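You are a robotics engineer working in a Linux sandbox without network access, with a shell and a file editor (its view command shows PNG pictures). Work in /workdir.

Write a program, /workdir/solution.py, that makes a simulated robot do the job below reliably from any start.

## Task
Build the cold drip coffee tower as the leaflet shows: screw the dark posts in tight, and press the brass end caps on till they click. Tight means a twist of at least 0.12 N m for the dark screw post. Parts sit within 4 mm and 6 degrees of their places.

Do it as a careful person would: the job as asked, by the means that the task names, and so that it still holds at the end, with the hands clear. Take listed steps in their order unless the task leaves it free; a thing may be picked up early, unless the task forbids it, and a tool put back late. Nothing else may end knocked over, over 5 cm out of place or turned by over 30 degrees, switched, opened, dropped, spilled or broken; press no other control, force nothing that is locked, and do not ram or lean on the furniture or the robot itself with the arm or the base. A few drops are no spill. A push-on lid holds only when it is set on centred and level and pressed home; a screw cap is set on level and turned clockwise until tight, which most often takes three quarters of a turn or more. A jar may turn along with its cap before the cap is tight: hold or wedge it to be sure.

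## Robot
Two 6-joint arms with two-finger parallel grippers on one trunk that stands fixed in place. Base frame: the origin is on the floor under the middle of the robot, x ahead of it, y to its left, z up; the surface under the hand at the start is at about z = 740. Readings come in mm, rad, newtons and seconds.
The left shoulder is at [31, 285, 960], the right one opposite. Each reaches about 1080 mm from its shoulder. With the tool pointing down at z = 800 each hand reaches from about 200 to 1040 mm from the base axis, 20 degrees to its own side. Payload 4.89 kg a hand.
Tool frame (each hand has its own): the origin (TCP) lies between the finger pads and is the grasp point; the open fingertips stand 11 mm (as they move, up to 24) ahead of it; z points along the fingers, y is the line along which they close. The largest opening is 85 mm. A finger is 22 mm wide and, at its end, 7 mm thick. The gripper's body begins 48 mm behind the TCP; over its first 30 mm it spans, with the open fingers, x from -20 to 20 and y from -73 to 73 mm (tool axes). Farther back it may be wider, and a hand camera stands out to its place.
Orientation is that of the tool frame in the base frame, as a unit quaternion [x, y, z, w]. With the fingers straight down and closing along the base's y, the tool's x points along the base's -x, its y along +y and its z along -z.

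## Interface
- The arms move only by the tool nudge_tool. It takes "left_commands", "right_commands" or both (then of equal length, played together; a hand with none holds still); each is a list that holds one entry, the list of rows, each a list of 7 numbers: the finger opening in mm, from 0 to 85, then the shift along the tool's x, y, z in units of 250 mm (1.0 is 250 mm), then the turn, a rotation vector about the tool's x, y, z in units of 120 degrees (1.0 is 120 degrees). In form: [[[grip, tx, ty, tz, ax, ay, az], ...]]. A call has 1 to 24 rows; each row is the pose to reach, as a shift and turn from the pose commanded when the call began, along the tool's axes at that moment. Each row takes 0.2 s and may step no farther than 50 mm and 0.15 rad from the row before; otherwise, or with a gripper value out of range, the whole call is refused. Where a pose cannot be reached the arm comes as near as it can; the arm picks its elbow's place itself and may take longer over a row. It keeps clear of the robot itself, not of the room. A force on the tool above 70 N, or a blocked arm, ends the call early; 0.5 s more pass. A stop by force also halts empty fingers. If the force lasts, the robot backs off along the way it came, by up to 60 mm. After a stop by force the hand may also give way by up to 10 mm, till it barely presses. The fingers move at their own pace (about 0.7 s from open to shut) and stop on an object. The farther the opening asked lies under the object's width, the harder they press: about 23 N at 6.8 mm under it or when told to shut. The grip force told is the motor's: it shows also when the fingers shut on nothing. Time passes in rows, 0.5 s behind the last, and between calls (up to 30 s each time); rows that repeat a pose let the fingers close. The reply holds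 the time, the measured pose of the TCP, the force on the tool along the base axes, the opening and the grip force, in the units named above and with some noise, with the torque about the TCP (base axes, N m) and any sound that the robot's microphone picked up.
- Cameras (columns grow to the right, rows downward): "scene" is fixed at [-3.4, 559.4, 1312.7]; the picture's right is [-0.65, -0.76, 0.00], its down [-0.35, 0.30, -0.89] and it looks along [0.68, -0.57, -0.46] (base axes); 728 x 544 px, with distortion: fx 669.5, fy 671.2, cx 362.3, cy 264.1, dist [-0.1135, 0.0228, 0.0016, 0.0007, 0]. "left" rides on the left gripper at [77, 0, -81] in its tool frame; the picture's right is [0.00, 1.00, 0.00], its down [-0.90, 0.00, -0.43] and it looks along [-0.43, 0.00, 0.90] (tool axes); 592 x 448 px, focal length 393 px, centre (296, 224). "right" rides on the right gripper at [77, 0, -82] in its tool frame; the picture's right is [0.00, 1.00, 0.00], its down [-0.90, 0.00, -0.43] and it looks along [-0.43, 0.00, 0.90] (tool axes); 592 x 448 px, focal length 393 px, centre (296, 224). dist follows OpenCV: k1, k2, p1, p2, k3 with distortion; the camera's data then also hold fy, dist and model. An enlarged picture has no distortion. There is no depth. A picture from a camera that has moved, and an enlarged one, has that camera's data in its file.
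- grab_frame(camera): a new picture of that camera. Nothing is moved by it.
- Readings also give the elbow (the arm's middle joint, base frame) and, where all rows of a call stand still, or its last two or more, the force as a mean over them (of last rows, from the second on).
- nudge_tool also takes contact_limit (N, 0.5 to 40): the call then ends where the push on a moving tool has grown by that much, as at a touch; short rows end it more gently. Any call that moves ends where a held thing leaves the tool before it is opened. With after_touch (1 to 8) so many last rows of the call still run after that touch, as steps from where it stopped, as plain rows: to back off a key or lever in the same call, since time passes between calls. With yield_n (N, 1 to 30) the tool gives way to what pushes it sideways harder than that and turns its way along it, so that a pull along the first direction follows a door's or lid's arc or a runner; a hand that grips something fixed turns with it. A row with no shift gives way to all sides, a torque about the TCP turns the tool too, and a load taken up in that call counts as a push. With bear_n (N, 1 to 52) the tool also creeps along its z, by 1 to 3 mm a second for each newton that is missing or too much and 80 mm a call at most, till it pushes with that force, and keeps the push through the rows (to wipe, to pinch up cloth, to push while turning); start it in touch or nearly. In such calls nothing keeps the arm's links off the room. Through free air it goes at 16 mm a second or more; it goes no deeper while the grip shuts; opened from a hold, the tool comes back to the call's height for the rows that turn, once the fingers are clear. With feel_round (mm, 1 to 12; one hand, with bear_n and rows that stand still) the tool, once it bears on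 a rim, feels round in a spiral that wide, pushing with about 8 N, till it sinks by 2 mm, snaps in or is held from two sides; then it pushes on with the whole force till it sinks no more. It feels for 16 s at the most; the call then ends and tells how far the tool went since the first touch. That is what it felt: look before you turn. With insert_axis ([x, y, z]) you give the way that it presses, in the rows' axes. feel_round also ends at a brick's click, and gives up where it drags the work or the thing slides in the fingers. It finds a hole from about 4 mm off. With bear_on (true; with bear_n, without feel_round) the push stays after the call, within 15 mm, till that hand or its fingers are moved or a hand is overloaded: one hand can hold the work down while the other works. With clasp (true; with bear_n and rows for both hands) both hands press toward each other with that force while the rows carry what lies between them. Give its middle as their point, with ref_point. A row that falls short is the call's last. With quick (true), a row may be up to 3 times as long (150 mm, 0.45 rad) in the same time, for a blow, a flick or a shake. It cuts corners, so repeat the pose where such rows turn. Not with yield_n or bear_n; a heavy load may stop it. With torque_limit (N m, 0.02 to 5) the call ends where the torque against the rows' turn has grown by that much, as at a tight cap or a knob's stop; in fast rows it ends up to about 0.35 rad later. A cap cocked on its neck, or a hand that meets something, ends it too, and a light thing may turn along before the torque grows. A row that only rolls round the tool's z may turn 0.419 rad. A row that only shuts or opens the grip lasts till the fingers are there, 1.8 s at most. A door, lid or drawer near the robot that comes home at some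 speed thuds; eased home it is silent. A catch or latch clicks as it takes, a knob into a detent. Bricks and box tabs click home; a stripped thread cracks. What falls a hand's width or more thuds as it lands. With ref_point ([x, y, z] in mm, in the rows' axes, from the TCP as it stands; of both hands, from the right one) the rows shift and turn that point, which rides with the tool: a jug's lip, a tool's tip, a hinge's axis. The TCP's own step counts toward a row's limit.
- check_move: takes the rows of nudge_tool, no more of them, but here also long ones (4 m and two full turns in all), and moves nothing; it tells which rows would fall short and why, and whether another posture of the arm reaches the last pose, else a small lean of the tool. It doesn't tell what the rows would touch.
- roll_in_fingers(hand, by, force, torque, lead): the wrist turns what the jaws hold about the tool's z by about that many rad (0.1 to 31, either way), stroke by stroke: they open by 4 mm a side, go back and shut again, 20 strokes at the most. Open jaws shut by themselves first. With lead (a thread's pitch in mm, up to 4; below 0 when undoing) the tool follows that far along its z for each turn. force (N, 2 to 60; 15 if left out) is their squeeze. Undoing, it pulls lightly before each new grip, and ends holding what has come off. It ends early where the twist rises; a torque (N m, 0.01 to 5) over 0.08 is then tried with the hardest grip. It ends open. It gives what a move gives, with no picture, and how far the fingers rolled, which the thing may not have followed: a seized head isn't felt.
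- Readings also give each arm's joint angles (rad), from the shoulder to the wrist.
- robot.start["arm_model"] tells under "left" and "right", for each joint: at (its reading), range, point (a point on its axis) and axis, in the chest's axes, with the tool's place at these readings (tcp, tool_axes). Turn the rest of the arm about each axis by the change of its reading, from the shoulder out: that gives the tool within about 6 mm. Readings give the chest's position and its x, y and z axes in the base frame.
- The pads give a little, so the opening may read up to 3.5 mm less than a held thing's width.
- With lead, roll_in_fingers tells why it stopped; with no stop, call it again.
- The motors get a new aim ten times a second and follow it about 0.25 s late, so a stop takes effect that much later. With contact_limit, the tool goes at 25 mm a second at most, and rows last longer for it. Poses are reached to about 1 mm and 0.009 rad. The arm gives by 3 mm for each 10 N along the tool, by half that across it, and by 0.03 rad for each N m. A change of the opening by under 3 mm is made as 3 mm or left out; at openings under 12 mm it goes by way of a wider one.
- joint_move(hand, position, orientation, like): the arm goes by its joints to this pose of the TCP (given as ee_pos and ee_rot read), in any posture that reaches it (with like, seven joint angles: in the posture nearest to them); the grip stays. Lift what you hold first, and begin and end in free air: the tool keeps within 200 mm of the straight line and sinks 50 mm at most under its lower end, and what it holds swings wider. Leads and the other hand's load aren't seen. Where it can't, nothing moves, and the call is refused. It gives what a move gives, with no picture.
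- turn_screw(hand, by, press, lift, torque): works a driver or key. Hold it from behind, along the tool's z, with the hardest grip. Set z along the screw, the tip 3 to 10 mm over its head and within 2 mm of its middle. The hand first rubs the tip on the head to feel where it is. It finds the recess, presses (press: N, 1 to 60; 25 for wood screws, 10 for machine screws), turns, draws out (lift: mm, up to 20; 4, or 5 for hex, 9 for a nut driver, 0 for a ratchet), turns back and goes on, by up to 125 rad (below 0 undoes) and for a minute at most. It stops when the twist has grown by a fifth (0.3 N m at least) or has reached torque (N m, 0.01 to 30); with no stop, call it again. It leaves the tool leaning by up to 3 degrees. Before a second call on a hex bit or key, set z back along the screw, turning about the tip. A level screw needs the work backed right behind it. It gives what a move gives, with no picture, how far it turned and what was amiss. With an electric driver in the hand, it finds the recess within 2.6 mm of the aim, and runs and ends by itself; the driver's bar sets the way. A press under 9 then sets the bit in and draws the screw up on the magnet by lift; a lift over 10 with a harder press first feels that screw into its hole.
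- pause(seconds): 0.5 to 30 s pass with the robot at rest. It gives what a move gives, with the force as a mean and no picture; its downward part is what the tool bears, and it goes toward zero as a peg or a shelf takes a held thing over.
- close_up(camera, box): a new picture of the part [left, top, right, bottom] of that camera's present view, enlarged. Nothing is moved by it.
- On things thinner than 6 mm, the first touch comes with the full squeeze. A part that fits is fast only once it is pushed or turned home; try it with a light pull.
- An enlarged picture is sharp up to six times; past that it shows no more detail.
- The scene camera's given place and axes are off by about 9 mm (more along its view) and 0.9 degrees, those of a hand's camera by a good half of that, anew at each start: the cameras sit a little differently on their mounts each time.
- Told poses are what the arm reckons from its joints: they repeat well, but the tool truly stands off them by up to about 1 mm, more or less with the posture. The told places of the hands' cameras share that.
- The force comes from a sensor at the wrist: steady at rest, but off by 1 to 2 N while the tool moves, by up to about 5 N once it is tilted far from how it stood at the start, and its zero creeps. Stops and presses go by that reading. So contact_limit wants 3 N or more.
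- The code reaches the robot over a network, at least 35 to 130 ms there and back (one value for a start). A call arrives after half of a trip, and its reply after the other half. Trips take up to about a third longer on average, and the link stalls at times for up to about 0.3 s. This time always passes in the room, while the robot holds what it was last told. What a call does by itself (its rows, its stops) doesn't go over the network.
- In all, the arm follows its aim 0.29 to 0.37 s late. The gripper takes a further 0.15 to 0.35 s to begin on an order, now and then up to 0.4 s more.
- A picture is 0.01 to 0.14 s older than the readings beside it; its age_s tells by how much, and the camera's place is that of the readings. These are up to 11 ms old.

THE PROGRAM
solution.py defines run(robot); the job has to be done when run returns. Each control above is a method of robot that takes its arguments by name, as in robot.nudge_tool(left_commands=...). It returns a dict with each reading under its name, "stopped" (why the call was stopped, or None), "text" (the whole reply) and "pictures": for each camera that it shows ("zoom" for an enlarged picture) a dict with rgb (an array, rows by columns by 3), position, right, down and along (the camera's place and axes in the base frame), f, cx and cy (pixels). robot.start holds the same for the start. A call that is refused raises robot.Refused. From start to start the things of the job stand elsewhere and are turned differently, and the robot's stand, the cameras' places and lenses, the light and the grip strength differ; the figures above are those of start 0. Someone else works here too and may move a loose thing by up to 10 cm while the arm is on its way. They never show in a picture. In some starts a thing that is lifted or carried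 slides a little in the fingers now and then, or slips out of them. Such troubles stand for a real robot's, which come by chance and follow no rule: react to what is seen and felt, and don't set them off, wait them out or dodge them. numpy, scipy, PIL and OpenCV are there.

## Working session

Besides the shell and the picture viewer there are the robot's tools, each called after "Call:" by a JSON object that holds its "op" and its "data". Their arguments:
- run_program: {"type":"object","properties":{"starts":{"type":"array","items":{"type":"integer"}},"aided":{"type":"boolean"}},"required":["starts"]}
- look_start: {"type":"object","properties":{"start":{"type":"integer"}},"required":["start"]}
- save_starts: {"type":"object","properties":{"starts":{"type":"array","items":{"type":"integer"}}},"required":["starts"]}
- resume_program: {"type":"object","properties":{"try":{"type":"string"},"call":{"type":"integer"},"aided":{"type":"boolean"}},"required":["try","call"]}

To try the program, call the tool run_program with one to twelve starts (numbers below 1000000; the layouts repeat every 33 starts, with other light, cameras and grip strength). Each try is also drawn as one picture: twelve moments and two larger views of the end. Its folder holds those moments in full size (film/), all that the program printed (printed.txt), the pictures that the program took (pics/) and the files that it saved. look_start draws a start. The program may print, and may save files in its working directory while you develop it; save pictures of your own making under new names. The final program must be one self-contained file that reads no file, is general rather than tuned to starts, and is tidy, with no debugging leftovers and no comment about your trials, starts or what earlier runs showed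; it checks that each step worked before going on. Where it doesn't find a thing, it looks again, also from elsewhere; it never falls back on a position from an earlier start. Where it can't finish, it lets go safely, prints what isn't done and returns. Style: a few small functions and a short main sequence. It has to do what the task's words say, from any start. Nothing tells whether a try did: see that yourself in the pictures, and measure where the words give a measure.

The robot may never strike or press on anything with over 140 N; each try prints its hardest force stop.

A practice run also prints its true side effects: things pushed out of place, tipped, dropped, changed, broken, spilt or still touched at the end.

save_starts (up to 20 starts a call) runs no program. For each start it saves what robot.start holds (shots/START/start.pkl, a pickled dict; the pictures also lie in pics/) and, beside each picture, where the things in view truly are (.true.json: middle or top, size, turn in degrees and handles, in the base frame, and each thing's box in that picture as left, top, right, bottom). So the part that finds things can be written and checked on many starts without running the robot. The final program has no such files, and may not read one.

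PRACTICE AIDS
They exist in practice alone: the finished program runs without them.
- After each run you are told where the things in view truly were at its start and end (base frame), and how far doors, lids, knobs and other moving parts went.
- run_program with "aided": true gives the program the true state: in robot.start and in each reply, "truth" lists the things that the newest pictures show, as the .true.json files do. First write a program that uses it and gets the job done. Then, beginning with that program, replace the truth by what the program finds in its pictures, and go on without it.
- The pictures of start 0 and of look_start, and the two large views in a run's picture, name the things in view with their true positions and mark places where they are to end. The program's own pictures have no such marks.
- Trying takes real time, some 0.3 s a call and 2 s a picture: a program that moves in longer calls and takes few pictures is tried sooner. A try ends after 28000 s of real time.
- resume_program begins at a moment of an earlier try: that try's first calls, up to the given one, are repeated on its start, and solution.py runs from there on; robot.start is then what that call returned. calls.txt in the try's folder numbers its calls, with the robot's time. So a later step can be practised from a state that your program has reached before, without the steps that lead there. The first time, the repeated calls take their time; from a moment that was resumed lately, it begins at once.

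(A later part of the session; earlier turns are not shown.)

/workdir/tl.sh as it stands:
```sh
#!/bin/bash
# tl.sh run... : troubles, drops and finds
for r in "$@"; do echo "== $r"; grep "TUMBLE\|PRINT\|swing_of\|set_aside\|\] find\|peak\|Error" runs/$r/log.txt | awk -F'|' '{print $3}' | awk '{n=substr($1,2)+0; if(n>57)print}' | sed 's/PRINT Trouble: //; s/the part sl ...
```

Call:
{"op": "run_program", "data": {"starts": [221,222,223,224,225,226,227,228,229,230,231,232]}}

```text
start 221: the program ran to its end; ended at 2233 s after 847 calls; force stops 0; side effects: none; picture: runs/032_start221/film.png
truly, at the start (base frame, mm): drip tower base middle [560.0, -54.0, 750.0], turned -89.0 degrees; pale long post middle [838.0, 170.0, 838.0], turned -127.0 degrees; pale long post middle [804.0, 125.0, 838.0], turned -127.0 degrees; pale long post middle [770.0, 81.0, 838.0], turned -127.0 degrees; pale long post middle [736.0, 36.0, 838.0], turned -127.0 degrees; tower plate middle [545.0, 169.0, 759.0], turned -88.0 degrees; tower plate middle [586.0, -264.0, 759.0], turned -85.0 degrees; coffee carafe middle [674.0, -552.0, 778.0], turned -145.0 degrees; glass funnel middle [797.0, -103.0, 783.0], turned 21.0 degrees; coffee basket middle [578.0, -423.0, 775.0], turned 169.0 degrees; drip screen middle [556.0, -578.0, 751.0], turned -55.0 degrees; water globe middle [809.0, -468.0, 803.0], turned 156.0 degrees; globe lid middle [484.0, -420.0, 757.0], turned 177.0 degrees; dark screw post middle [790.0, 206.0, 821.0], turned -127.0 degrees; brass end cap middle [497.0, 352.0, 752.0], turned -112.0 degrees; dark screw post middle [756.0, 162.0, 821.0], turned -127.0 degrees
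truly, at the end (base frame, mm): drip tower base middle [558.0, -55.0, 750.0], turned -89.0 degrees; pale long post middle [603.0, 17.0, 954.0], turned -149.0 degrees; pale long post middle [514.0, -128.0, 954.0], turned -150.0 degrees; pale long post middle [513.0, 16.0, 954.0], turned -134.0 degrees; pale long post middle [604.0, -126.0, 954.0], turned -134.0 degrees; tower plate middle [558.0, -55.0, 1015.0], turned -89.0 degrees; tower plate middle [558.0, -56.0, 870.0], turned -89.0 degrees; coffee carafe middle [559.0, -55.0, 794.0], turned -100.0 degrees; glass funnel middle [558.0, -55.0, 888.0], turned 37.0 degrees; coffee basket middle [558.0, -54.0, 914.0], turned -149.0 degrees; water globe middle [558.0, -55.0, 1043.0], turned -173.0 degrees; globe lid middle [559.0, -55.0, 1116.0], turned -137.0 degrees; dark screw post middle [513.0, 16.0, 821.0], turned -118.0 degrees; brass end cap middle [514.0, -128.0, 1033.0], turned -163.0 degrees; dark screw post middle [514.0, -128.0, 821.0], turned -143.0 degrees; brass end cap middle [513.0, 16.0, 1033.0], turned -71.0 degrees
Trouble: the part slipped out of the fingers.
Trouble: the plate has shifted in the fingers.
The tower is built.

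start 222: the program ran to its end; ended at 5855 s after 2164 calls; force stops 1, the hardest at 73 N; side effects: dt shelf1 on the floor; picture: runs/032_start222/film.png
truly, at the start (base frame, mm): drip tower base middle [899.0, 48.0, 750.0], turned 178.0 degrees; pale long post middle [865.0, 335.0, 838.0], turned -89.0 degrees; pale long post middle [867.0, 279.0, 838.0], turned -89.0 degrees; pale long post middle [868.0, 223.0, 838.0], turned -89.0 degrees; pale long post middle [869.0, 167.0, 838.0], turned -89.0 degrees; tower plate middle [689.0, 221.0, 759.0], turned -95.0 degrees; tower plate middle [631.0, -255.0, 759.0], turned -83.0 degrees; coffee carafe middle [843.0, -490.0, 778.0], turned 2.0 degrees; glass funnel middle [630.0, -5.0, 783.0], turned 14.0 degrees; coffee basket middle [856.0, -121.0, 775.0], turned -101.0 degrees; drip screen middle [691.0, -88.0, 751.0], turned 7.0 degrees; water globe middle [784.0, -309.0, 811.0], turned -113.0 degrees; globe lid middle [725.0, -474.0, 757.0], turned -106.0 degrees; dark screw post middle [805.0, 333.0, 821.0], turned -89.0 degrees; brass end cap middle [622.0, 387.0, 752.0], turned -116.0 degrees; dark screw post middle [807.0, 277.0, 821.0], turned -89.0 degrees
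truly, at the end (base frame, mm): drip tower base middle [900.0, 47.0, 750.0], turned 173.0 degrees; pale long post middle [977.0, 83.0, 954.0], turned -1.0 degrees; pale long post middle [834.0, 101.0, 954.0], turned -85.0 degrees; pale long post middle [823.0, 12.0, 954.0], turned -67.0 degrees; tower plate middle [901.0, 47.0, 870.0], turned 173.0 degrees; tower plate middle [464.0, -116.0, 5.0], turned -91.0 degrees; coffee carafe middle [900.0, 48.0, 794.0], turned 55.0 degrees; glass funnel middle [901.0, 48.0, 888.0], turned 21.0 degrees; coffee basket middle [902.0, 48.0, 914.0], turned -82.0 degrees; drip screen middle [903.0, 48.0, 951.0], turned 3.0 degrees; water globe middle [784.0, -309.0, 811.0], turned -113.0 degrees; globe lid middle [725.0, -474.0, 757.0], turned -106.0 degrees; dark screw post middle [834.0, 101.0, 821.0], turned -73.0 degrees; brass end cap middle [594.0, 130.0, 751.0], turned -67.0 degrees; dark screw post middle [823.0, 12.0, 821.0], turned -112.0 degrees; brass end cap middle [568.0, 479.0, 752.0], turned -106.0 degrees
Trouble: the plate has shifted in the fingers.
Trouble: the plate has shifted in the fingers.
Trouble: the plate has shifted in the fingers.
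Trouble: the tower is not where it was.
Trouble: the right hand met something.
Trouble: the right hand met something.
Trouble: the pale post is not where it was.
Trouble: the pale post is not where it was.
Trouble: the fingers did not close on the part.
Trouble: the fingers did not close on the part.
Trouble: the pale post is not where it was.
Trouble: the fingers did not close on the part.
Not built in: pale post, cap, cap, cap, cap, globe, lid.

start 223: the program ran to its end; ended at 2050 s after 768 calls; force stops 0; side effects: none; picture: runs/032_start223/film.png
truly, at the start (base frame, mm): drip tower base middle [753.0, -171.0, 750.0], turned -163.0 degrees; pale long post middle [838.0, 150.0, 838.0], turned -80.0 degrees; pale long post middle [848.0, 95.0, 838.0], turned -80.0 degrees; pale long post middle [857.0, 39.0, 838.0], turned -80.0 degrees; pale long post middle [866.0, -16.0, 838.0], turned -80.0 degrees; tower plate middle [594.0, 64.0, 759.0], turned -94.0 degrees; tower plate middle [595.0, -415.0, 759.0], turned -96.0 degrees; coffee carafe middle [858.0, -650.0, 778.0], turned 25.0 degrees; glass funnel middle [588.0, -175.0, 783.0], turned 37.0 degrees; coffee basket middle [896.0, -436.0, 775.0], turned 1.0 degrees; drip screen middle [545.0, -562.0, 751.0], turned -89.0 degrees; water globe middle [793.0, -462.0, 811.0], turned -82.0 degrees; globe lid middle [662.0, -644.0, 757.0], turned 48.0 degrees; dark screw post middle [779.0, 140.0, 821.0], turned -80.0 degrees; brass end cap middle [583.0, 249.0, 752.0], turned -76.0 degrees; dark screw post middle [788.0, 84.0, 821.0], turned -80.0 degrees
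truly, at the end (base frame, mm): drip tower base middle [755.0, -172.0, 750.0], turned -163.0 degrees; pale long post middle [673.0, -149.0, 954.0], turned -104.0 degrees; pale long post middle [699.0, -235.0, 954.0], turned -103.0 degrees; pale long post middle [811.0, -108.0, 954.0], turned -88.0 degrees; pale long post middle [837.0, -194.0, 954.0], turned -88.0 degrees; tower plate middle [754.0, -172.0, 870.0], turned -163.0 degrees; tower plate middle [754.0, -171.0, 1015.0], turned 17.0 degrees; coffee carafe middle [755.0, -171.0, 794.0], turned 55.0 degrees; glass funnel middle [755.0, -171.0, 888.0], turned 39.0 degrees; coffee basket middle [755.0, -172.0, 914.0], turned 18.0 degrees; drip screen middle [755.0, -172.0, 951.0], turned -42.0 degrees; water globe middle [754.0, -172.0, 1043.0], turned -59.0 degrees; globe lid middle [755.0, -172.0, 1116.0], turned 95.0 degrees; dark screw post middle [673.0, -149.0, 821.0], turned -74.0 degrees; brass end cap middle [811.0, -108.0, 1033.0], turned -104.0 degrees; dark screw post middle [699.0, -235.0, 821.0], turned -104.0 degrees
Trouble: the carafe is not where it was.
The tower is built.

start 224: the program ran to its end; ended at 1995 s after 704 calls; force stops 0; side effects: none; picture: runs/032_start224/film.png
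truly, at the start (base frame, mm): drip tower base middle [616.0, -143.0, 750.0], turned -178.0 degrees; pale long post middle [840.0, 248.0, 838.0], turned -79.0 degrees; pale long post middle [850.0, 193.0, 838.0], turned -79.0 degrees; pale long post middle [860.0, 138.0, 838.0], turned -79.0 degrees; pale long post middle [871.0, 83.0, 838.0], turned -79.0 degrees; tower plate middle [594.0, 74.0, 759.0], turned -115.0 degrees; tower plate middle [526.0, -323.0, 759.0], turned -92.0 degrees; coffee carafe middle [817.0, -505.0, 778.0], turned 158.0 degrees; glass funnel middle [498.0, -483.0, 783.0], turned 24.0 degrees; coffee basket middle [818.0, -403.0, 775.0], turned -180.0 degrees; drip screen middle [618.0, -455.0, 751.0], turned -95.0 degrees; water globe middle [833.0, -285.0, 803.0], turned -92.0 degrees; globe lid middle [611.0, -582.0, 757.0], turned -49.0 degrees; dark screw post middle [781.0, 237.0, 821.0], turned -79.0 degrees; brass end cap middle [512.0, 265.0, 752.0], turned -104.0 degrees; dark screw post middle [791.0, 182.0, 821.0], turned -79.0 degrees
truly, at the end (base frame, mm): drip tower base middle [615.0, -140.0, 750.0], turned 180.0 degrees; pale long post middle [687.0, -185.0, 954.0], turned -105.0 degrees; pale long post middle [688.0, -95.0, 954.0], turned -106.0 degrees; pale long post middle [543.0, -184.0, 954.0], turned -105.0 degrees; pale long post middle [543.0, -94.0, 954.0], turned -105.0 degrees; tower plate middle [615.0, -140.0, 870.0], turned 179.0 degrees; tower plate middle [615.0, -140.0, 1015.0], turned 0.0 degrees; coffee carafe middle [615.0, -140.0, 794.0], turned -172.0 degrees; glass funnel middle [615.0, -140.0, 888.0], turned 69.0 degrees; coffee basket middle [616.0, -140.0, 914.0], turned -150.0 degrees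; drip screen middle [615.0, -141.0, 951.0], turned -66.0 degrees; water globe middle [615.0, -140.0, 1043.0], turned -77.0 degrees; globe lid middle [615.0, -139.0, 1116.0], turned -4.0 degrees; dark screw post middle [543.0, -185.0, 821.0], turned -76.0 degrees; brass end cap middle [687.0, -185.0, 1033.0], turned -151.0 degrees; dark screw post middle [543.0, -95.0, 821.0], turned -72.0 degrees
The tower is built.

start 225: the program ran to its end; ended at 2053 s after 709 calls; force stops 0; side effects: none; picture: runs/032_start225/film.png
truly, at the start (base frame, mm): drip tower base middle [668.0, -98.0, 750.0], turned 105.0 degrees; pale long post middle [874.0, 182.0, 838.0], turned -59.0 degrees; pale long post middle [902.0, 134.0, 838.0], turned -59.0 degrees; pale long post middle [931.0, 86.0, 838.0], turned -59.0 degrees; pale long post middle [959.0, 37.0, 838.0], turned -59.0 degrees; tower plate middle [640.0, 120.0, 759.0], turned -90.0 degrees; tower plate middle [663.0, -379.0, 759.0], turned -98.0 degrees; coffee carafe middle [835.0, -594.0, 778.0], turned 4.0 degrees; glass funnel middle [877.0, -129.0, 783.0], turned 137.0 degrees; coffee basket middle [934.0, -326.0, 775.0], turned 114.0 degrees; drip screen middle [903.0, -467.0, 751.0], turned 107.0 degrees; water globe middle [821.0, -340.0, 811.0], turned -94.0 degrees; globe lid middle [797.0, -486.0, 757.0], turned -139.0 degrees; dark screw post middle [822.0, 151.0, 821.0], turned -59.0 degrees; brass end cap middle [566.0, 272.0, 752.0], turned -82.0 degrees; dark screw post middle [850.0, 103.0, 821.0], turned -59.0 degrees
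truly, at the end (base frame, mm): drip tower base middle [662.0, -98.0, 750.0], turned 103.0 degrees; pale long post middle [722.0, -158.0, 954.0], turned -93.0 degrees; pale long post middle [691.0, -18.0, 954.0], turned -77.0 degrees; pale long post middle [634.0, -178.0, 954.0], turned -78.0 degrees; pale long post middle [602.0, -38.0, 954.0], turned -77.0 degrees; tower plate middle [662.0, -97.0, 870.0], turned -77.0 degrees; tower plate middle [662.0, -98.0, 1015.0], turned -77.0 degrees; coffee carafe middle [664.0, -97.0, 794.0], turned 46.0 degrees; glass funnel middle [663.0, -97.0, 888.0], turned 150.0 degrees; coffee basket middle [663.0, -98.0, 914.0], turned 126.0 degrees; water globe middle [662.0, -97.0, 1043.0], turned -77.0 degrees; globe lid middle [662.0, -97.0, 1116.0], turned -111.0 degrees; dark screw post middle [722.0, -158.0, 821.0], turned -32.0 degrees; brass end cap middle [722.0, -158.0, 1033.0], turned -118.0 degrees; dark screw post middle [691.0, -18.0, 821.0], turned -43.0 degrees; brass end cap middle [691.0, -18.0, 1033.0], turned 56.0 degrees
The tower is built.

start 226: the program ran to its end; ended at 2229 s after 810 calls; force stops 0; side effects: none; picture: runs/032_start226/film.png
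truly, at the start (base frame, mm): drip tower base middle [708.0, 24.0, 750.0], turned 175.0 degrees; pale long post middle [881.0, 374.0, 838.0], turned -101.0 degrees; pale long post middle [870.0, 319.0, 838.0], turned -101.0 degrees; pale long post middle [860.0, 264.0, 838.0], turned -101.0 degrees; pale long post middle [849.0, 209.0, 838.0], turned -101.0 degrees; tower plate middle [624.0, 232.0, 759.0], turned -85.0 degrees; tower plate middle [621.0, -187.0, 759.0], turned -97.0 degrees; coffee carafe middle [736.0, -462.0, 778.0], turned -114.0 degrees; glass funnel middle [929.0, -36.0, 783.0], turned -89.0 degrees; coffee basket middle [617.0, -542.0, 775.0], turned -86.0 degrees; drip screen middle [736.0, -262.0, 751.0], turned -165.0 degrees; water globe middle [855.0, -400.0, 803.0], turned -162.0 degrees; globe lid middle [579.0, -350.0, 757.0], turned -150.0 degrees; dark screw post middle [822.0, 386.0, 821.0], turned -101.0 degrees; brass end cap middle [629.0, 383.0, 752.0], turned -88.0 degrees; dark screw post middle [811.0, 331.0, 821.0], turned -101.0 degrees
truly, at the end (base frame, mm): drip tower base middle [705.0, 27.0, 750.0], turned 174.0 degrees; pale long post middle [637.0, 80.0, 954.0], turned -125.0 degrees; pale long post middle [628.0, -10.0, 954.0], turned -125.0 degrees; pale long post middle [771.0, -25.0, 954.0], turned -125.0 degrees; pale long post middle [781.0, 65.0, 954.0], turned -111.0 degrees; tower plate middle [705.0, 27.0, 1015.0], turned -6.0 degrees; tower plate middle [704.0, 27.0, 870.0], turned -6.0 degrees; coffee carafe middle [705.0, 27.0, 794.0], turned -74.0 degrees; glass funnel middle [705.0, 27.0, 888.0], turned -80.0 degrees; coffee basket middle [705.0, 27.0, 914.0], turned -32.0 degrees; drip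 screen middle [704.0, 27.0, 951.0], turned -141.0 degrees; water globe middle [705.0, 26.0, 1043.0], turned -83.0 degrees; globe lid middle [705.0, 26.0, 1116.0], turned -111.0 degrees; dark screw post middle [628.0, -10.0, 821.0], turned -123.0 degrees; brass end cap middle [771.0, -25.0, 1033.0], turned -126.0 degrees; dark screw post middle [637.0, 79.0, 821.0], turned -124.0 degrees
Trouble: the fingers did not close on the part.
The tower is built.

start 227: the program ran to its end; ended at 1981 s after 716 calls; force stops 0; side effects: none; picture: runs/032_start227/film.png
truly, at the start (base frame, mm): drip tower base middle [677.0, 19.0, 750.0], turned -169.0 degrees; pale long post middle [890.0, 349.0, 838.0], turned -76.0 degrees; pale long post middle [904.0, 295.0, 838.0], turned -76.0 degrees; pale long post middle [917.0, 241.0, 838.0], turned -76.0 degrees; pale long post middle [930.0, 186.0, 838.0], turned -76.0 degrees; tower plate middle [664.0, 211.0, 759.0], turned -90.0 degrees; tower plate middle [625.0, -210.0, 759.0], turned -88.0 degrees; coffee carafe middle [883.0, -67.0, 778.0], turned -172.0 degrees; glass funnel middle [848.0, 49.0, 783.0], turned -105.0 degrees; coffee basket middle [901.0, -373.0, 775.0], turned -120.0 degrees; drip screen middle [759.0, -387.0, 751.0], turned -117.0 degrees; water globe middle [774.0, -270.0, 811.0], turned -104.0 degrees; globe lid middle [647.0, -384.0, 757.0], turned -98.0 degrees; dark screw post middle [832.0, 335.0, 821.0], turned -76.0 degrees; brass end cap middle [674.0, 365.0, 752.0], turned -116.0 degrees; dark screw post middle [845.0, 281.0, 821.0], turned -76.0 degrees
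truly, at the end (base frame, mm): drip tower base middle [676.0, 23.0, 750.0], turned -174.0 degrees; pale long post middle [752.0, -14.0, 954.0], turned -99.0 degrees; pale long post middle [743.0, 76.0, 954.0], turned -99.0 degrees; pale long post middle [609.0, -30.0, 954.0], turned -98.0 degrees; pale long post middle [600.0, 59.0, 954.0], turned -98.0 degrees; tower plate middle [677.0, 23.0, 870.0], turned -174.0 degrees; tower plate middle [676.0, 22.0, 1015.0], turned 6.0 degrees; coffee carafe middle [677.0, 23.0, 794.0], turned 180.0 degrees; glass funnel middle [677.0, 22.0, 888.0], turned -114.0 degrees; coffee basket middle [676.0, 22.0, 914.0], turned -84.0 degrees; drip screen middle [675.0, 22.0, 951.0], turned -81.0 degrees; water globe middle [676.0, 22.0, 1043.0], turned -84.0 degrees; globe lid middle [676.0, 23.0, 1116.0], turned -61.0 degrees; dark screw post middle [600.0, 59.0, 821.0], turned -95.0 degrees; brass end cap middle [600.0, 59.0, 1033.0], turned -140.0 degrees; dark screw post middle [610.0, -30.0, 821.0], turned -113.0 degrees
The tower is built.

start 228: the program ran to its end; ended at 2022 s after 709 calls; force stops 0; side effects: none; picture: runs/032_start228/film.png
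truly, at the start (base frame, mm): drip tower base middle [691.0, -167.0, 750.0], turned 178.0 degrees; pale long post middle [873.0, 208.0, 838.0], turned -96.0 degrees; pale long post middle [867.0, 152.0, 838.0], turned -96.0 degrees; pale long post middle [861.0, 96.0, 838.0], turned -96.0 degrees; pale long post middle [856.0, 41.0, 838.0], turned -96.0 degrees; tower plate middle [650.0, 37.0, 759.0], turned -91.0 degrees; tower plate middle [647.0, -387.0, 759.0], turned -65.0 degrees; coffee carafe middle [890.0, -624.0, 778.0], turned -161.0 degrees; glass funnel middle [924.0, -511.0, 783.0], turned 81.0 degrees; coffee basket middle [707.0, -568.0, 775.0], turned -32.0 degrees; drip screen middle [925.0, -361.0, 751.0], turned 0.0 degrees; water globe middle [948.0, -208.0, 803.0], turned -171.0 degrees; globe lid middle [642.0, -705.0, 757.0], turned 10.0 degrees; dark screw post middle [813.0, 214.0, 821.0], turned -96.0 degrees; brass end cap middle [578.0, 203.0, 752.0], turned -71.0 degrees; dark screw post middle [807.0, 158.0, 821.0], turned -96.0 degrees
truly, at the end (base frame, mm): drip tower base middle [691.0, -166.0, 750.0], turned 177.0 degrees; pale long post middle [761.0, -214.0, 954.0], turned -108.0 degrees; pale long post middle [621.0, -118.0, 954.0], turned -123.0 degrees; pale long post middle [617.0, -208.0, 954.0], turned -123.0 degrees; pale long post middle [765.0, -124.0, 954.0], turned -108.0 degrees; tower plate middle [690.0, -166.0, 1015.0], turned -2.0 degrees; tower plate middle [691.0, -166.0, 870.0], turned -2.0 degrees; coffee carafe middle [691.0, -166.0, 794.0], turned -73.0 degrees; glass funnel middle [689.0, -167.0, 888.0], turned 108.0 degrees; coffee basket middle [688.0, -167.0, 914.0], turned -5.0 degrees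; drip screen middle [688.0, -168.0, 951.0], turned 26.0 degrees; water globe middle [690.0, -165.0, 1043.0], turned -174.0 degrees; globe lid middle [690.0, -165.0, 1116.0], turned 53.0 degrees; dark screw post middle [617.0, -208.0, 821.0], turned -122.0 degrees; brass end cap middle [765.0, -124.0, 1033.0], turned -103.0 degrees; dark screw post middle [621.0, -118.0, 821.0], turned -120.0 degrees
The tower is built.

start 229: the program ran to its end; ended at 2193 s after 822 calls; force stops 0; side effects: none; picture: runs/032_start229/film.png
truly, at the start (base frame, mm): drip tower base middle [877.0, -123.0, 750.0], turned 164.0 degrees; pale long post middle [978.0, 236.0, 838.0], turned -110.0 degrees; pale long post middle [959.0, 183.0, 838.0], turned -110.0 degrees; pale long post middle [940.0, 131.0, 838.0], turned -110.0 degrees; pale long post middle [921.0, 78.0, 838.0], turned -110.0 degrees; tower plate middle [711.0, 113.0, 759.0], turned -81.0 degrees; tower plate middle [670.0, -311.0, 759.0], turned -96.0 degrees; coffee carafe middle [913.0, -518.0, 778.0], turned 64.0 degrees; glass funnel middle [865.0, -133.0, 799.0], turned 3.0 degrees; coffee basket middle [720.0, -469.0, 775.0], turned 143.0 degrees; drip screen middle [948.0, -335.0, 751.0], turned -49.0 degrees; water globe middle [854.0, -397.0, 811.0], turned -87.0 degrees; globe lid middle [662.0, -631.0, 757.0], turned -130.0 degrees; dark screw post middle [922.0, 256.0, 821.0], turned -110.0 degrees; brass end cap middle [656.0, 261.0, 752.0], turned -108.0 degrees; dark screw post middle [903.0, 204.0, 821.0], turned -110.0 degrees
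truly, at the end (base frame, mm): drip tower base middle [877.0, -115.0, 750.0], turned 157.0 degrees; pale long post middle [793.0, -129.0, 954.0], turned -129.0 degrees; pale long post middle [828.0, -45.0, 954.0], turned -128.0 degrees; pale long post middle [926.0, -184.0, 954.0], turned -128.0 degrees; pale long post middle [960.0, -101.0, 954.0], turned -113.0 degrees; tower plate middle [876.0, -115.0, 1015.0], turned -22.0 degrees; tower plate middle [877.0, -114.0, 870.0], turned -23.0 degrees; coffee carafe middle [879.0, -115.0, 794.0], turned 55.0 degrees; glass funnel middle [877.0, -115.0, 888.0], turned -19.0 degrees; coffee basket middle [877.0, -114.0, 914.0], turned 162.0 degrees; water globe middle [875.0, -114.0, 1043.0], turned -68.0 degrees; dark screw post middle [793.0, -129.0, 821.0], turned -91.0 degrees; brass end cap middle [961.0, -101.0, 1033.0], turned -131.0 degrees; dark screw post middle [828.0, -46.0, 821.0], turned -108.0 degrees; brass end cap middle [793.0, -129.0, 1033.0], turned 69.0 degrees; dark screw post middle [926.0, -184.0, 821.0], turned -63.0 degrees
The tower is built.

start 230: the program ran to its end; ended at 2003 s after 704 calls; force stops 0; side effects: none; picture: runs/032_start230/film.png
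truly, at the start (base frame, mm): drip tower base middle [771.0, -110.0, 750.0], turned 7.0 degrees; pale long post middle [912.0, 223.0, 838.0], turned -107.0 degrees; pale long post middle [896.0, 169.0, 838.0], turned -107.0 degrees; pale long post middle [880.0, 116.0, 838.0], turned -107.0 degrees; pale long post middle [863.0, 62.0, 838.0], turned -107.0 degrees; tower plate middle [629.0, 125.0, 759.0], turned -94.0 degrees; tower plate middle [629.0, -356.0, 759.0], turned -101.0 degrees; coffee carafe middle [782.0, -649.0, 778.0], turned -120.0 degrees; glass funnel middle [920.0, -249.0, 783.0], turned -41.0 degrees; coffee basket middle [917.0, -342.0, 775.0], turned -153.0 degrees; drip screen middle [711.0, -549.0, 751.0], turned -154.0 degrees; water globe middle [812.0, -363.0, 811.0], turned -76.0 degrees; globe lid middle [911.0, -505.0, 757.0], turned -94.0 degrees; dark screw post middle [855.0, 240.0, 821.0], turned -107.0 degrees; brass end cap middle [732.0, 269.0, 752.0], turned -64.0 degrees; dark screw post middle [839.0, 187.0, 821.0], turned -107.0 degrees
truly, at the end (base frame, mm): drip tower base middle [769.0, -109.0, 750.0], turned 5.0 degrees; pale long post middle [693.0, -70.0, 954.0], turned -131.0 degrees; pale long post middle [701.0, -160.0, 954.0], turned -145.0 degrees; pale long post middle [837.0, -58.0, 954.0], turned -115.0 degrees; pale long post middle [844.0, -148.0, 954.0], turned -114.0 degrees; tower plate middle [768.0, -109.0, 870.0], turned -175.0 degrees; tower plate middle [768.0, -109.0, 1015.0], turned -175.0 degrees; coffee carafe middle [770.0, -109.0, 794.0], turned -85.0 degrees; glass funnel middle [769.0, -108.0, 888.0], turned -37.0 degrees; coffee basket middle [769.0, -107.0, 914.0], turned -149.0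 degrees; drip screen middle [768.0, -108.0, 951.0], turned -119.0 degrees; water globe middle [768.0, -108.0, 1043.0], turned -55.0 degrees; globe lid middle [768.0, -108.0, 1116.0], turned -59.0 degrees; dark screw post middle [693.0, -70.0, 821.0], turned -130.0 degrees; brass end cap middle [837.0, -58.0, 1033.0], turned -90.0 degrees; dark screw post middle [701.0, -160.0, 821.0], turned -101.0 degrees
The tower is built.

start 231: the program ran to its end; ended at 7508 s after 2873 calls; force stops 0; side effects: dt cap0 on the floor; dt cap1 on the floor; picture: runs/032_start231/film.png
truly, at the start (base frame, mm): drip tower base middle [782.0, -123.0, 750.0], turned 1.0 degrees; pale long post middle [819.0, 208.0, 838.0], turned -96.0 degrees; pale long post middle [813.0, 152.0, 838.0], turned -96.0 degrees; pale long post middle [808.0, 96.0, 838.0], turned -96.0 degrees; pale long post middle [802.0, 40.0, 838.0], turned -96.0 degrees; tower plate middle [566.0, 25.0, 759.0], turned -86.0 degrees; tower plate middle [586.0, -366.0, 759.0], turned -92.0 degrees; coffee carafe middle [884.0, -474.0, 778.0], turned -44.0 degrees; glass funnel middle [700.0, -315.0, 770.0], turned -144.0 degrees; coffee basket middle [879.0, -312.0, 775.0], turned -7.0 degrees; drip screen middle [725.0, -562.0, 751.0], turned 158.0 degrees; water globe middle [776.0, -438.0, 811.0], turned -92.0 degrees; globe lid middle [633.0, -521.0, 757.0], turned 156.0 degrees; dark screw post middle [759.0, 213.0, 821.0], turned -96.0 degrees; brass end cap middle [706.0, 279.0, 752.0], turned -84.0 degrees; dark screw post middle [753.0, 158.0, 821.0], turned -96.0 degrees
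truly, at the end (base frame, mm): drip tower base middle [788.0, -83.0, 750.0], turned 24.0 degrees; pale long post middle [938.0, -267.0, 798.0], turned -79.0 degrees; pale long post middle [884.0, -186.0, 751.0], turned -19.0 degrees; pale long post middle [974.0, -182.0, 751.0], turned 132.0 degrees; pale long post middle [857.0, -319.0, 751.0], turned 79.0 degrees; tower plate middle [788.0, -84.0, 870.0], turned -156.0 degrees; tower plate middle [970.0, -162.0, 798.0], turned 24.0 degrees; coffee carafe middle [787.0, -83.0, 794.0], turned 37.0 degrees; glass funnel middle [788.0, -85.0, 888.0], turned -50.0 degrees; coffee basket middle [787.0, -85.0, 914.0], turned 34.0 degrees; drip screen middle [787.0, -84.0, 951.0], turned -146.0 degrees; water globe middle [810.0, -466.0, 811.0], turned -125.0 degrees; globe lid middle [633.0, -521.0, 757.0], turned 156.0 degrees; dark screw post middle [704.0, -71.0, 821.0], turned -93.0 degrees; brass end cap middle [474.0, 64.0, 11.0], turned 40.0 degrees; dark screw post middle [740.0, -153.0, 821.0], turned -66.0 degrees
Trouble: the part slipped out of the fingers.
Trouble: the part slipped out of the fingers.
Trouble: the part slipped out of the fingers.
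Trouble: the part slipped out of the fingers.
Trouble: the part slipped out of the fingers.
Trouble: the right hand met something.
Trouble: the right hand met something.
Trouble: the fingers did not close on the part.
Trouble: the fingers did not close on the part.
Trouble: the part slipped out of the fingers.
Trouble: the part slipped out of the fingers.
Trouble: the cap is not where it was.
Trouble: the fingers did not close on the part.
Not built in: dark post, dark post, pale post, pale post, pale post, pale post, plate, cap, cap, cap, cap, globe, lid.

start 232: the program ran to its end; ended at 2160 s after 789 calls; force stops 0; side effects: none; picture: runs/032_start232/film.png
truly, at the start (base frame, mm): drip tower base middle [625.0, -178.0, 750.0], turned 178.0 degrees; pale long post middle [913.0, 61.0, 838.0], turned -113.0 degrees; pale long post middle [891.0, 10.0, 838.0], turned -113.0 degrees; pale long post middle [870.0, -42.0, 838.0], turned -113.0 degrees; pale long post middle [848.0, -94.0, 838.0], turned -113.0 degrees; tower plate middle [619.0, 50.0, 759.0], turned -73.0 degrees; tower plate middle [574.0, -384.0, 759.0], turned -90.0 degrees; coffee carafe middle [816.0, -649.0, 778.0], turned 81.0 degrees; glass funnel middle [799.0, -180.0, 783.0], turned -1.0 degrees; coffee basket middle [631.0, -638.0, 775.0], turned 176.0 degrees; drip screen middle [698.0, -345.0, 751.0], turned 76.0 degrees; water globe middle [803.0, -397.0, 811.0], turned -84.0 degrees; globe lid middle [756.0, -550.0, 757.0], turned 180.0 degrees; dark screw post middle [858.0, 85.0, 821.0], turned -113.0 degrees; brass end cap middle [656.0, 194.0, 752.0], turned -73.0 degrees; dark screw post middle [836.0, 33.0, 821.0], turned -113.0 degrees
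truly, at the end (base frame, mm): drip tower base middle [624.0, -178.0, 750.0], turned 176.0 degrees; pale long post middle [549.0, -217.0, 954.0], turned -138.0 degrees; pale long post middle [556.0, -127.0, 954.0], turned -109.0 degrees; pale long post middle [693.0, -228.0, 954.0], turned -125.0 degrees; pale long post middle [699.0, -138.0, 954.0], turned -110.0 degrees; tower plate middle [625.0, -178.0, 870.0], turned -4.0 degrees; tower plate middle [624.0, -178.0, 1015.0], turned -4.0 degrees; coffee carafe middle [624.0, -178.0, 794.0], turned 137.0 degrees; glass funnel middle [625.0, -178.0, 888.0], turned -6.0 degrees; coffee basket middle [625.0, -178.0, 914.0], turned -141.0 degrees; drip screen middle [625.0, -178.0, 951.0], turned 86.0 degrees; water globe middle [624.0, -178.0, 1043.0], turned -64.0 degrees; globe lid middle [625.0, -177.0, 1116.0], turned -155.0 degrees; dark screw post middle [549.0, -217.0, 821.0], turned -124.0 degrees; brass end cap middle [549.0, -217.0, 1033.0], turned -107.0 degrees; dark screw post middle [556.0, -127.0, 821.0], turned -94.0 degrees
Trouble: the fingers did not close on the part.
The tower is built.
```

```bash
cd /workdir; ./tl.sh 032_start222 | cut -c1-2600; echo; ./tl.sh 032_start231 | cut -c1-2600
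```

```text
== 032_start222
c733] the plate has shifted in the fingers.|c788] find plate (633 -252 754 y95 t0) 0.90|c795] find plate (633 -252 754 y-84 t0) 0.95|c824] the plate has shifted in the fingers.|c878] find plate (634 -250 754 y95 t0) 0.90|c885] find plate (634 -250 754 y94 t0) 0.94|c916] the plate has shifted in the fingers.|c970] find plate (635 -249 754 y94 t0) 0.91|c977] find plate (635 -249 754 y94 t0) 0.93|c1107] the tower is not where it was.|c1111] the right hand met something.|c1115] the right hand met something.|c1167] find pale post (735 274 761 y-16 t15) 0.68|c1167] find pale post (758 222 918 y161 t164) 0.57|c1167] find cap NONE|c1167] find cap NONE|c1204] find cap NONE|c1204] find cap NONE|c1204] find cap (803 223 769 y-55 t86) 0.30|c1204] find cap (583 -701 746 y82 t86) 0.34|c1242] find pale post (697 285 905 y164 t164) 0.86|c1242] find pale post (759 220 913 y164 t164) 0.69|c1242] find cap NONE|c1242] find cap NONE|c1242] find cap (911 -687 740 y0 t0) 0.27|c1242] find cap (890 -688 740 y0 t0) 0.28|c1257] find cap NONE|c1257] find cap NONE|c1257] find cap (730 281 763 y-163 t145) 0.31|c1257] find cap (819 208 772 y133 t97) 0.30|c1268] find cap NONE|c1268] find cap NONE|c1268] find cap (799 223 780 y164 t145) 0.29|c1268] find cap (739 287 740 y0 t0) 0.23|c1299] find pale post (659 -58 759 y120 t81) 0.84|c1299] find cap (749 -363 740 y0 t0) 0.34|c1299] find cap (898 -688 740 y0 t0) 0.33|c1299] set_aside pale post True|c1318] swing_of 7 match nan -> 0.56|c1331] the pale post is not where it was.|c1377] find pale post (656 150 909 y-65 t169) 0.79|c1377] find cap (584 135 766 y137 t148) 0.46|c1377] find cap NONE|c1414] find cap NONE|c1414] find cap (933 -684 747 y-7 t87) 0.34|c1441] find pale post (656 150 909 y-64 t169) 0.93|c1441] find cap NONE|c1441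] find cap NONE|c1441] find cap (593 137 765 y69 t148) 0.35|c1441] find cap (584 -701 746 y84 t87) 0.34|c1450] find cap NONE|c1450] find cap NONE|c1450] find cap (593 137 765 y69 t148) 0.35|c1450] find cap NONE|c1479] find pale post (729 -275 771 y-38 t68) 0.58|c1479] find cap (584 124 750 y37 t86) 0.82|c1479] find cap NONE|c1479] set_aside pale post True|c1487] the pale post is not where it was.|c1532] find pale post NONE|c1532] find cap NONE|c1569] find pale post NONE|c1569] find cap NONE|c1569] find pale post (516 -414 747 y90 t91) 0.34|c1569] find cap (935 -686 745 y-3 t85) 0.32|c1587] find pale post (513 -526 754 y-90 t90) 0.37|c1587] find cap NONE|c1587] find cap (533 -700 748 y86 t86) 0.32|c1605] find pale post (518 -512 753 y89 t93) 0.42|c1605] find cap NONE|c1605] find cap (963 42 897 y-164 t149) 0.32|c1606

== 032_start231
c644] SLIP|c691] find cap (503 241 763 y-23 t140) 0.88|c698] find cap (503 241 763 y-21 t141) 0.89|c752] find cap (621 210 750 y-179 t86) 0.91|c752] set_aside cap True|c792] SLIP|c840] find dark post (469 -812 760 y97 t15) 0.71|c840] find globe (776 -437 748 y-91 t0) 0.63|c854] find dark post (750 -836 748 y-0 t89) 0.46|c854] find globe (776 -437 748 y-91 t0) 0.71|c863] find dark post (762 -62 864 y178 t132) 0.48|c875] find dark post (851 -75 752 y1 t0) 0.65|c887] SLIP|c933] find base NONE|c933] find base (774 -87 740 y20 t0) 0.48|c933] find pale post (468 -804 740 y0 t0) 0.52|c933] find dark post NONE|c933] find pale post (450 -713 887 y104 t153) 0.60|c933] find dark post NONE|c933] find pale post NONE|c933] find cap (858 -102 1021 y20 t0) 0.84|c933] find cap (724 -154 1021 y0 t0) 0.75|c933] find cap NONE|c971] find dark post NONE|c971] find dark post NONE|c971] find pale post NONE|c971] find cap NONE|c971] find dark post (467 -22 740 y-90 t90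) 0.37|c971] find dark post (900 -71 755 y-31 t40) 0.46|c971] find pale post (841 -837 745 y127 t29) 0.44|c971] find cap (724 -154 875 y0 t0) 0.42|c1042] find pale post (846 -42 770 y-159 t89) 0.51|c1042] find dark post (1178 -108 752 y-94 t91) 0.38|c1042] find pale post (470 -858 727 y-91 t85) 0.44|c1042] find dark post NONE|c1042] find pale post (670 -840 742 y0 t90) 0.38|c1042] find cap (858 -103 1021 y20 t0) 0.83|c1042] find cap (724 -154 1021 y0 t0) 0.80|c1042] find cap (714 -153 882 y0 t81) 0.36|c1042] find dark post (828 -20 760 y0 t0) 0.35|c1079] find pale post (827 -19 760 y0 t0) 0.44|c1079] find dark post NONE|c1079] find pale post (468 -857 736 y90 t90) 0.41|c1079] find dark post NONE|c1079] find pale post NONE|c1079] find dark post (466 -91 747 y-89 t89) 0.35|c1079] find dark post (466 179 742 y90 t92) 0.34|c1079] find pale post (761 16 768 y82 t88) 0.35|c1105] find dark post NONE|c1105] find dark post NONE|c1105] find pale post NONE|c1105] find dark post (465 -93 746 y89 t89) 0.31|c1105] find dark post (467 173 736 y-90 t81) 0.34|c1105] find pale post (831 -13 1032 y49 t90) 0.32|c1115] find dark post (861 -94 752 y20 t0) 0.47|c1115] find dark post NONE|c1115] find pale post NONE|c1129] SLIP|c1177] find base (786 -84 740 y22 t0) 0.45|c1177] find plate NONE|c1177] find pale post (660 -157 751 y-160 t86) 0.60|c1177] find pale post (684 -237 752 y-158 t87) 0.56|c1177] find dark post (468 -807 740 y0 t0) 0.61|c1177] find pale post (465 -785 740 y0 t0) 0.43|c1177] find cap (555 -298 747 y175 t82) 0.48|c1177] find cap NONE|c1177] find cap NONE|c1177] find cap NONE|c1214] find plate NONE|c1214] find cap (833 -
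```

```bash
cd /workdir; wc -l dev/p*.py; ls runs | tail -15
```

```text
   69 dev/p1_geometry.py
  245 dev/p2_kinds.py
  266 dev/p3_vision.py
  230 dev/p4_search.py
  138 dev/p5_arm.py
  383 dev/p6_plan.py
  624 dev/p7_task.py
    9 dev/plot.py
 1964 total
031_start210
031_start213
031_start217
032_start221
032_start222
032_start223
032_start224
032_start225
032_start226
032_start227
032_start228
032_start229
032_start230
032_start231
032_start232
```

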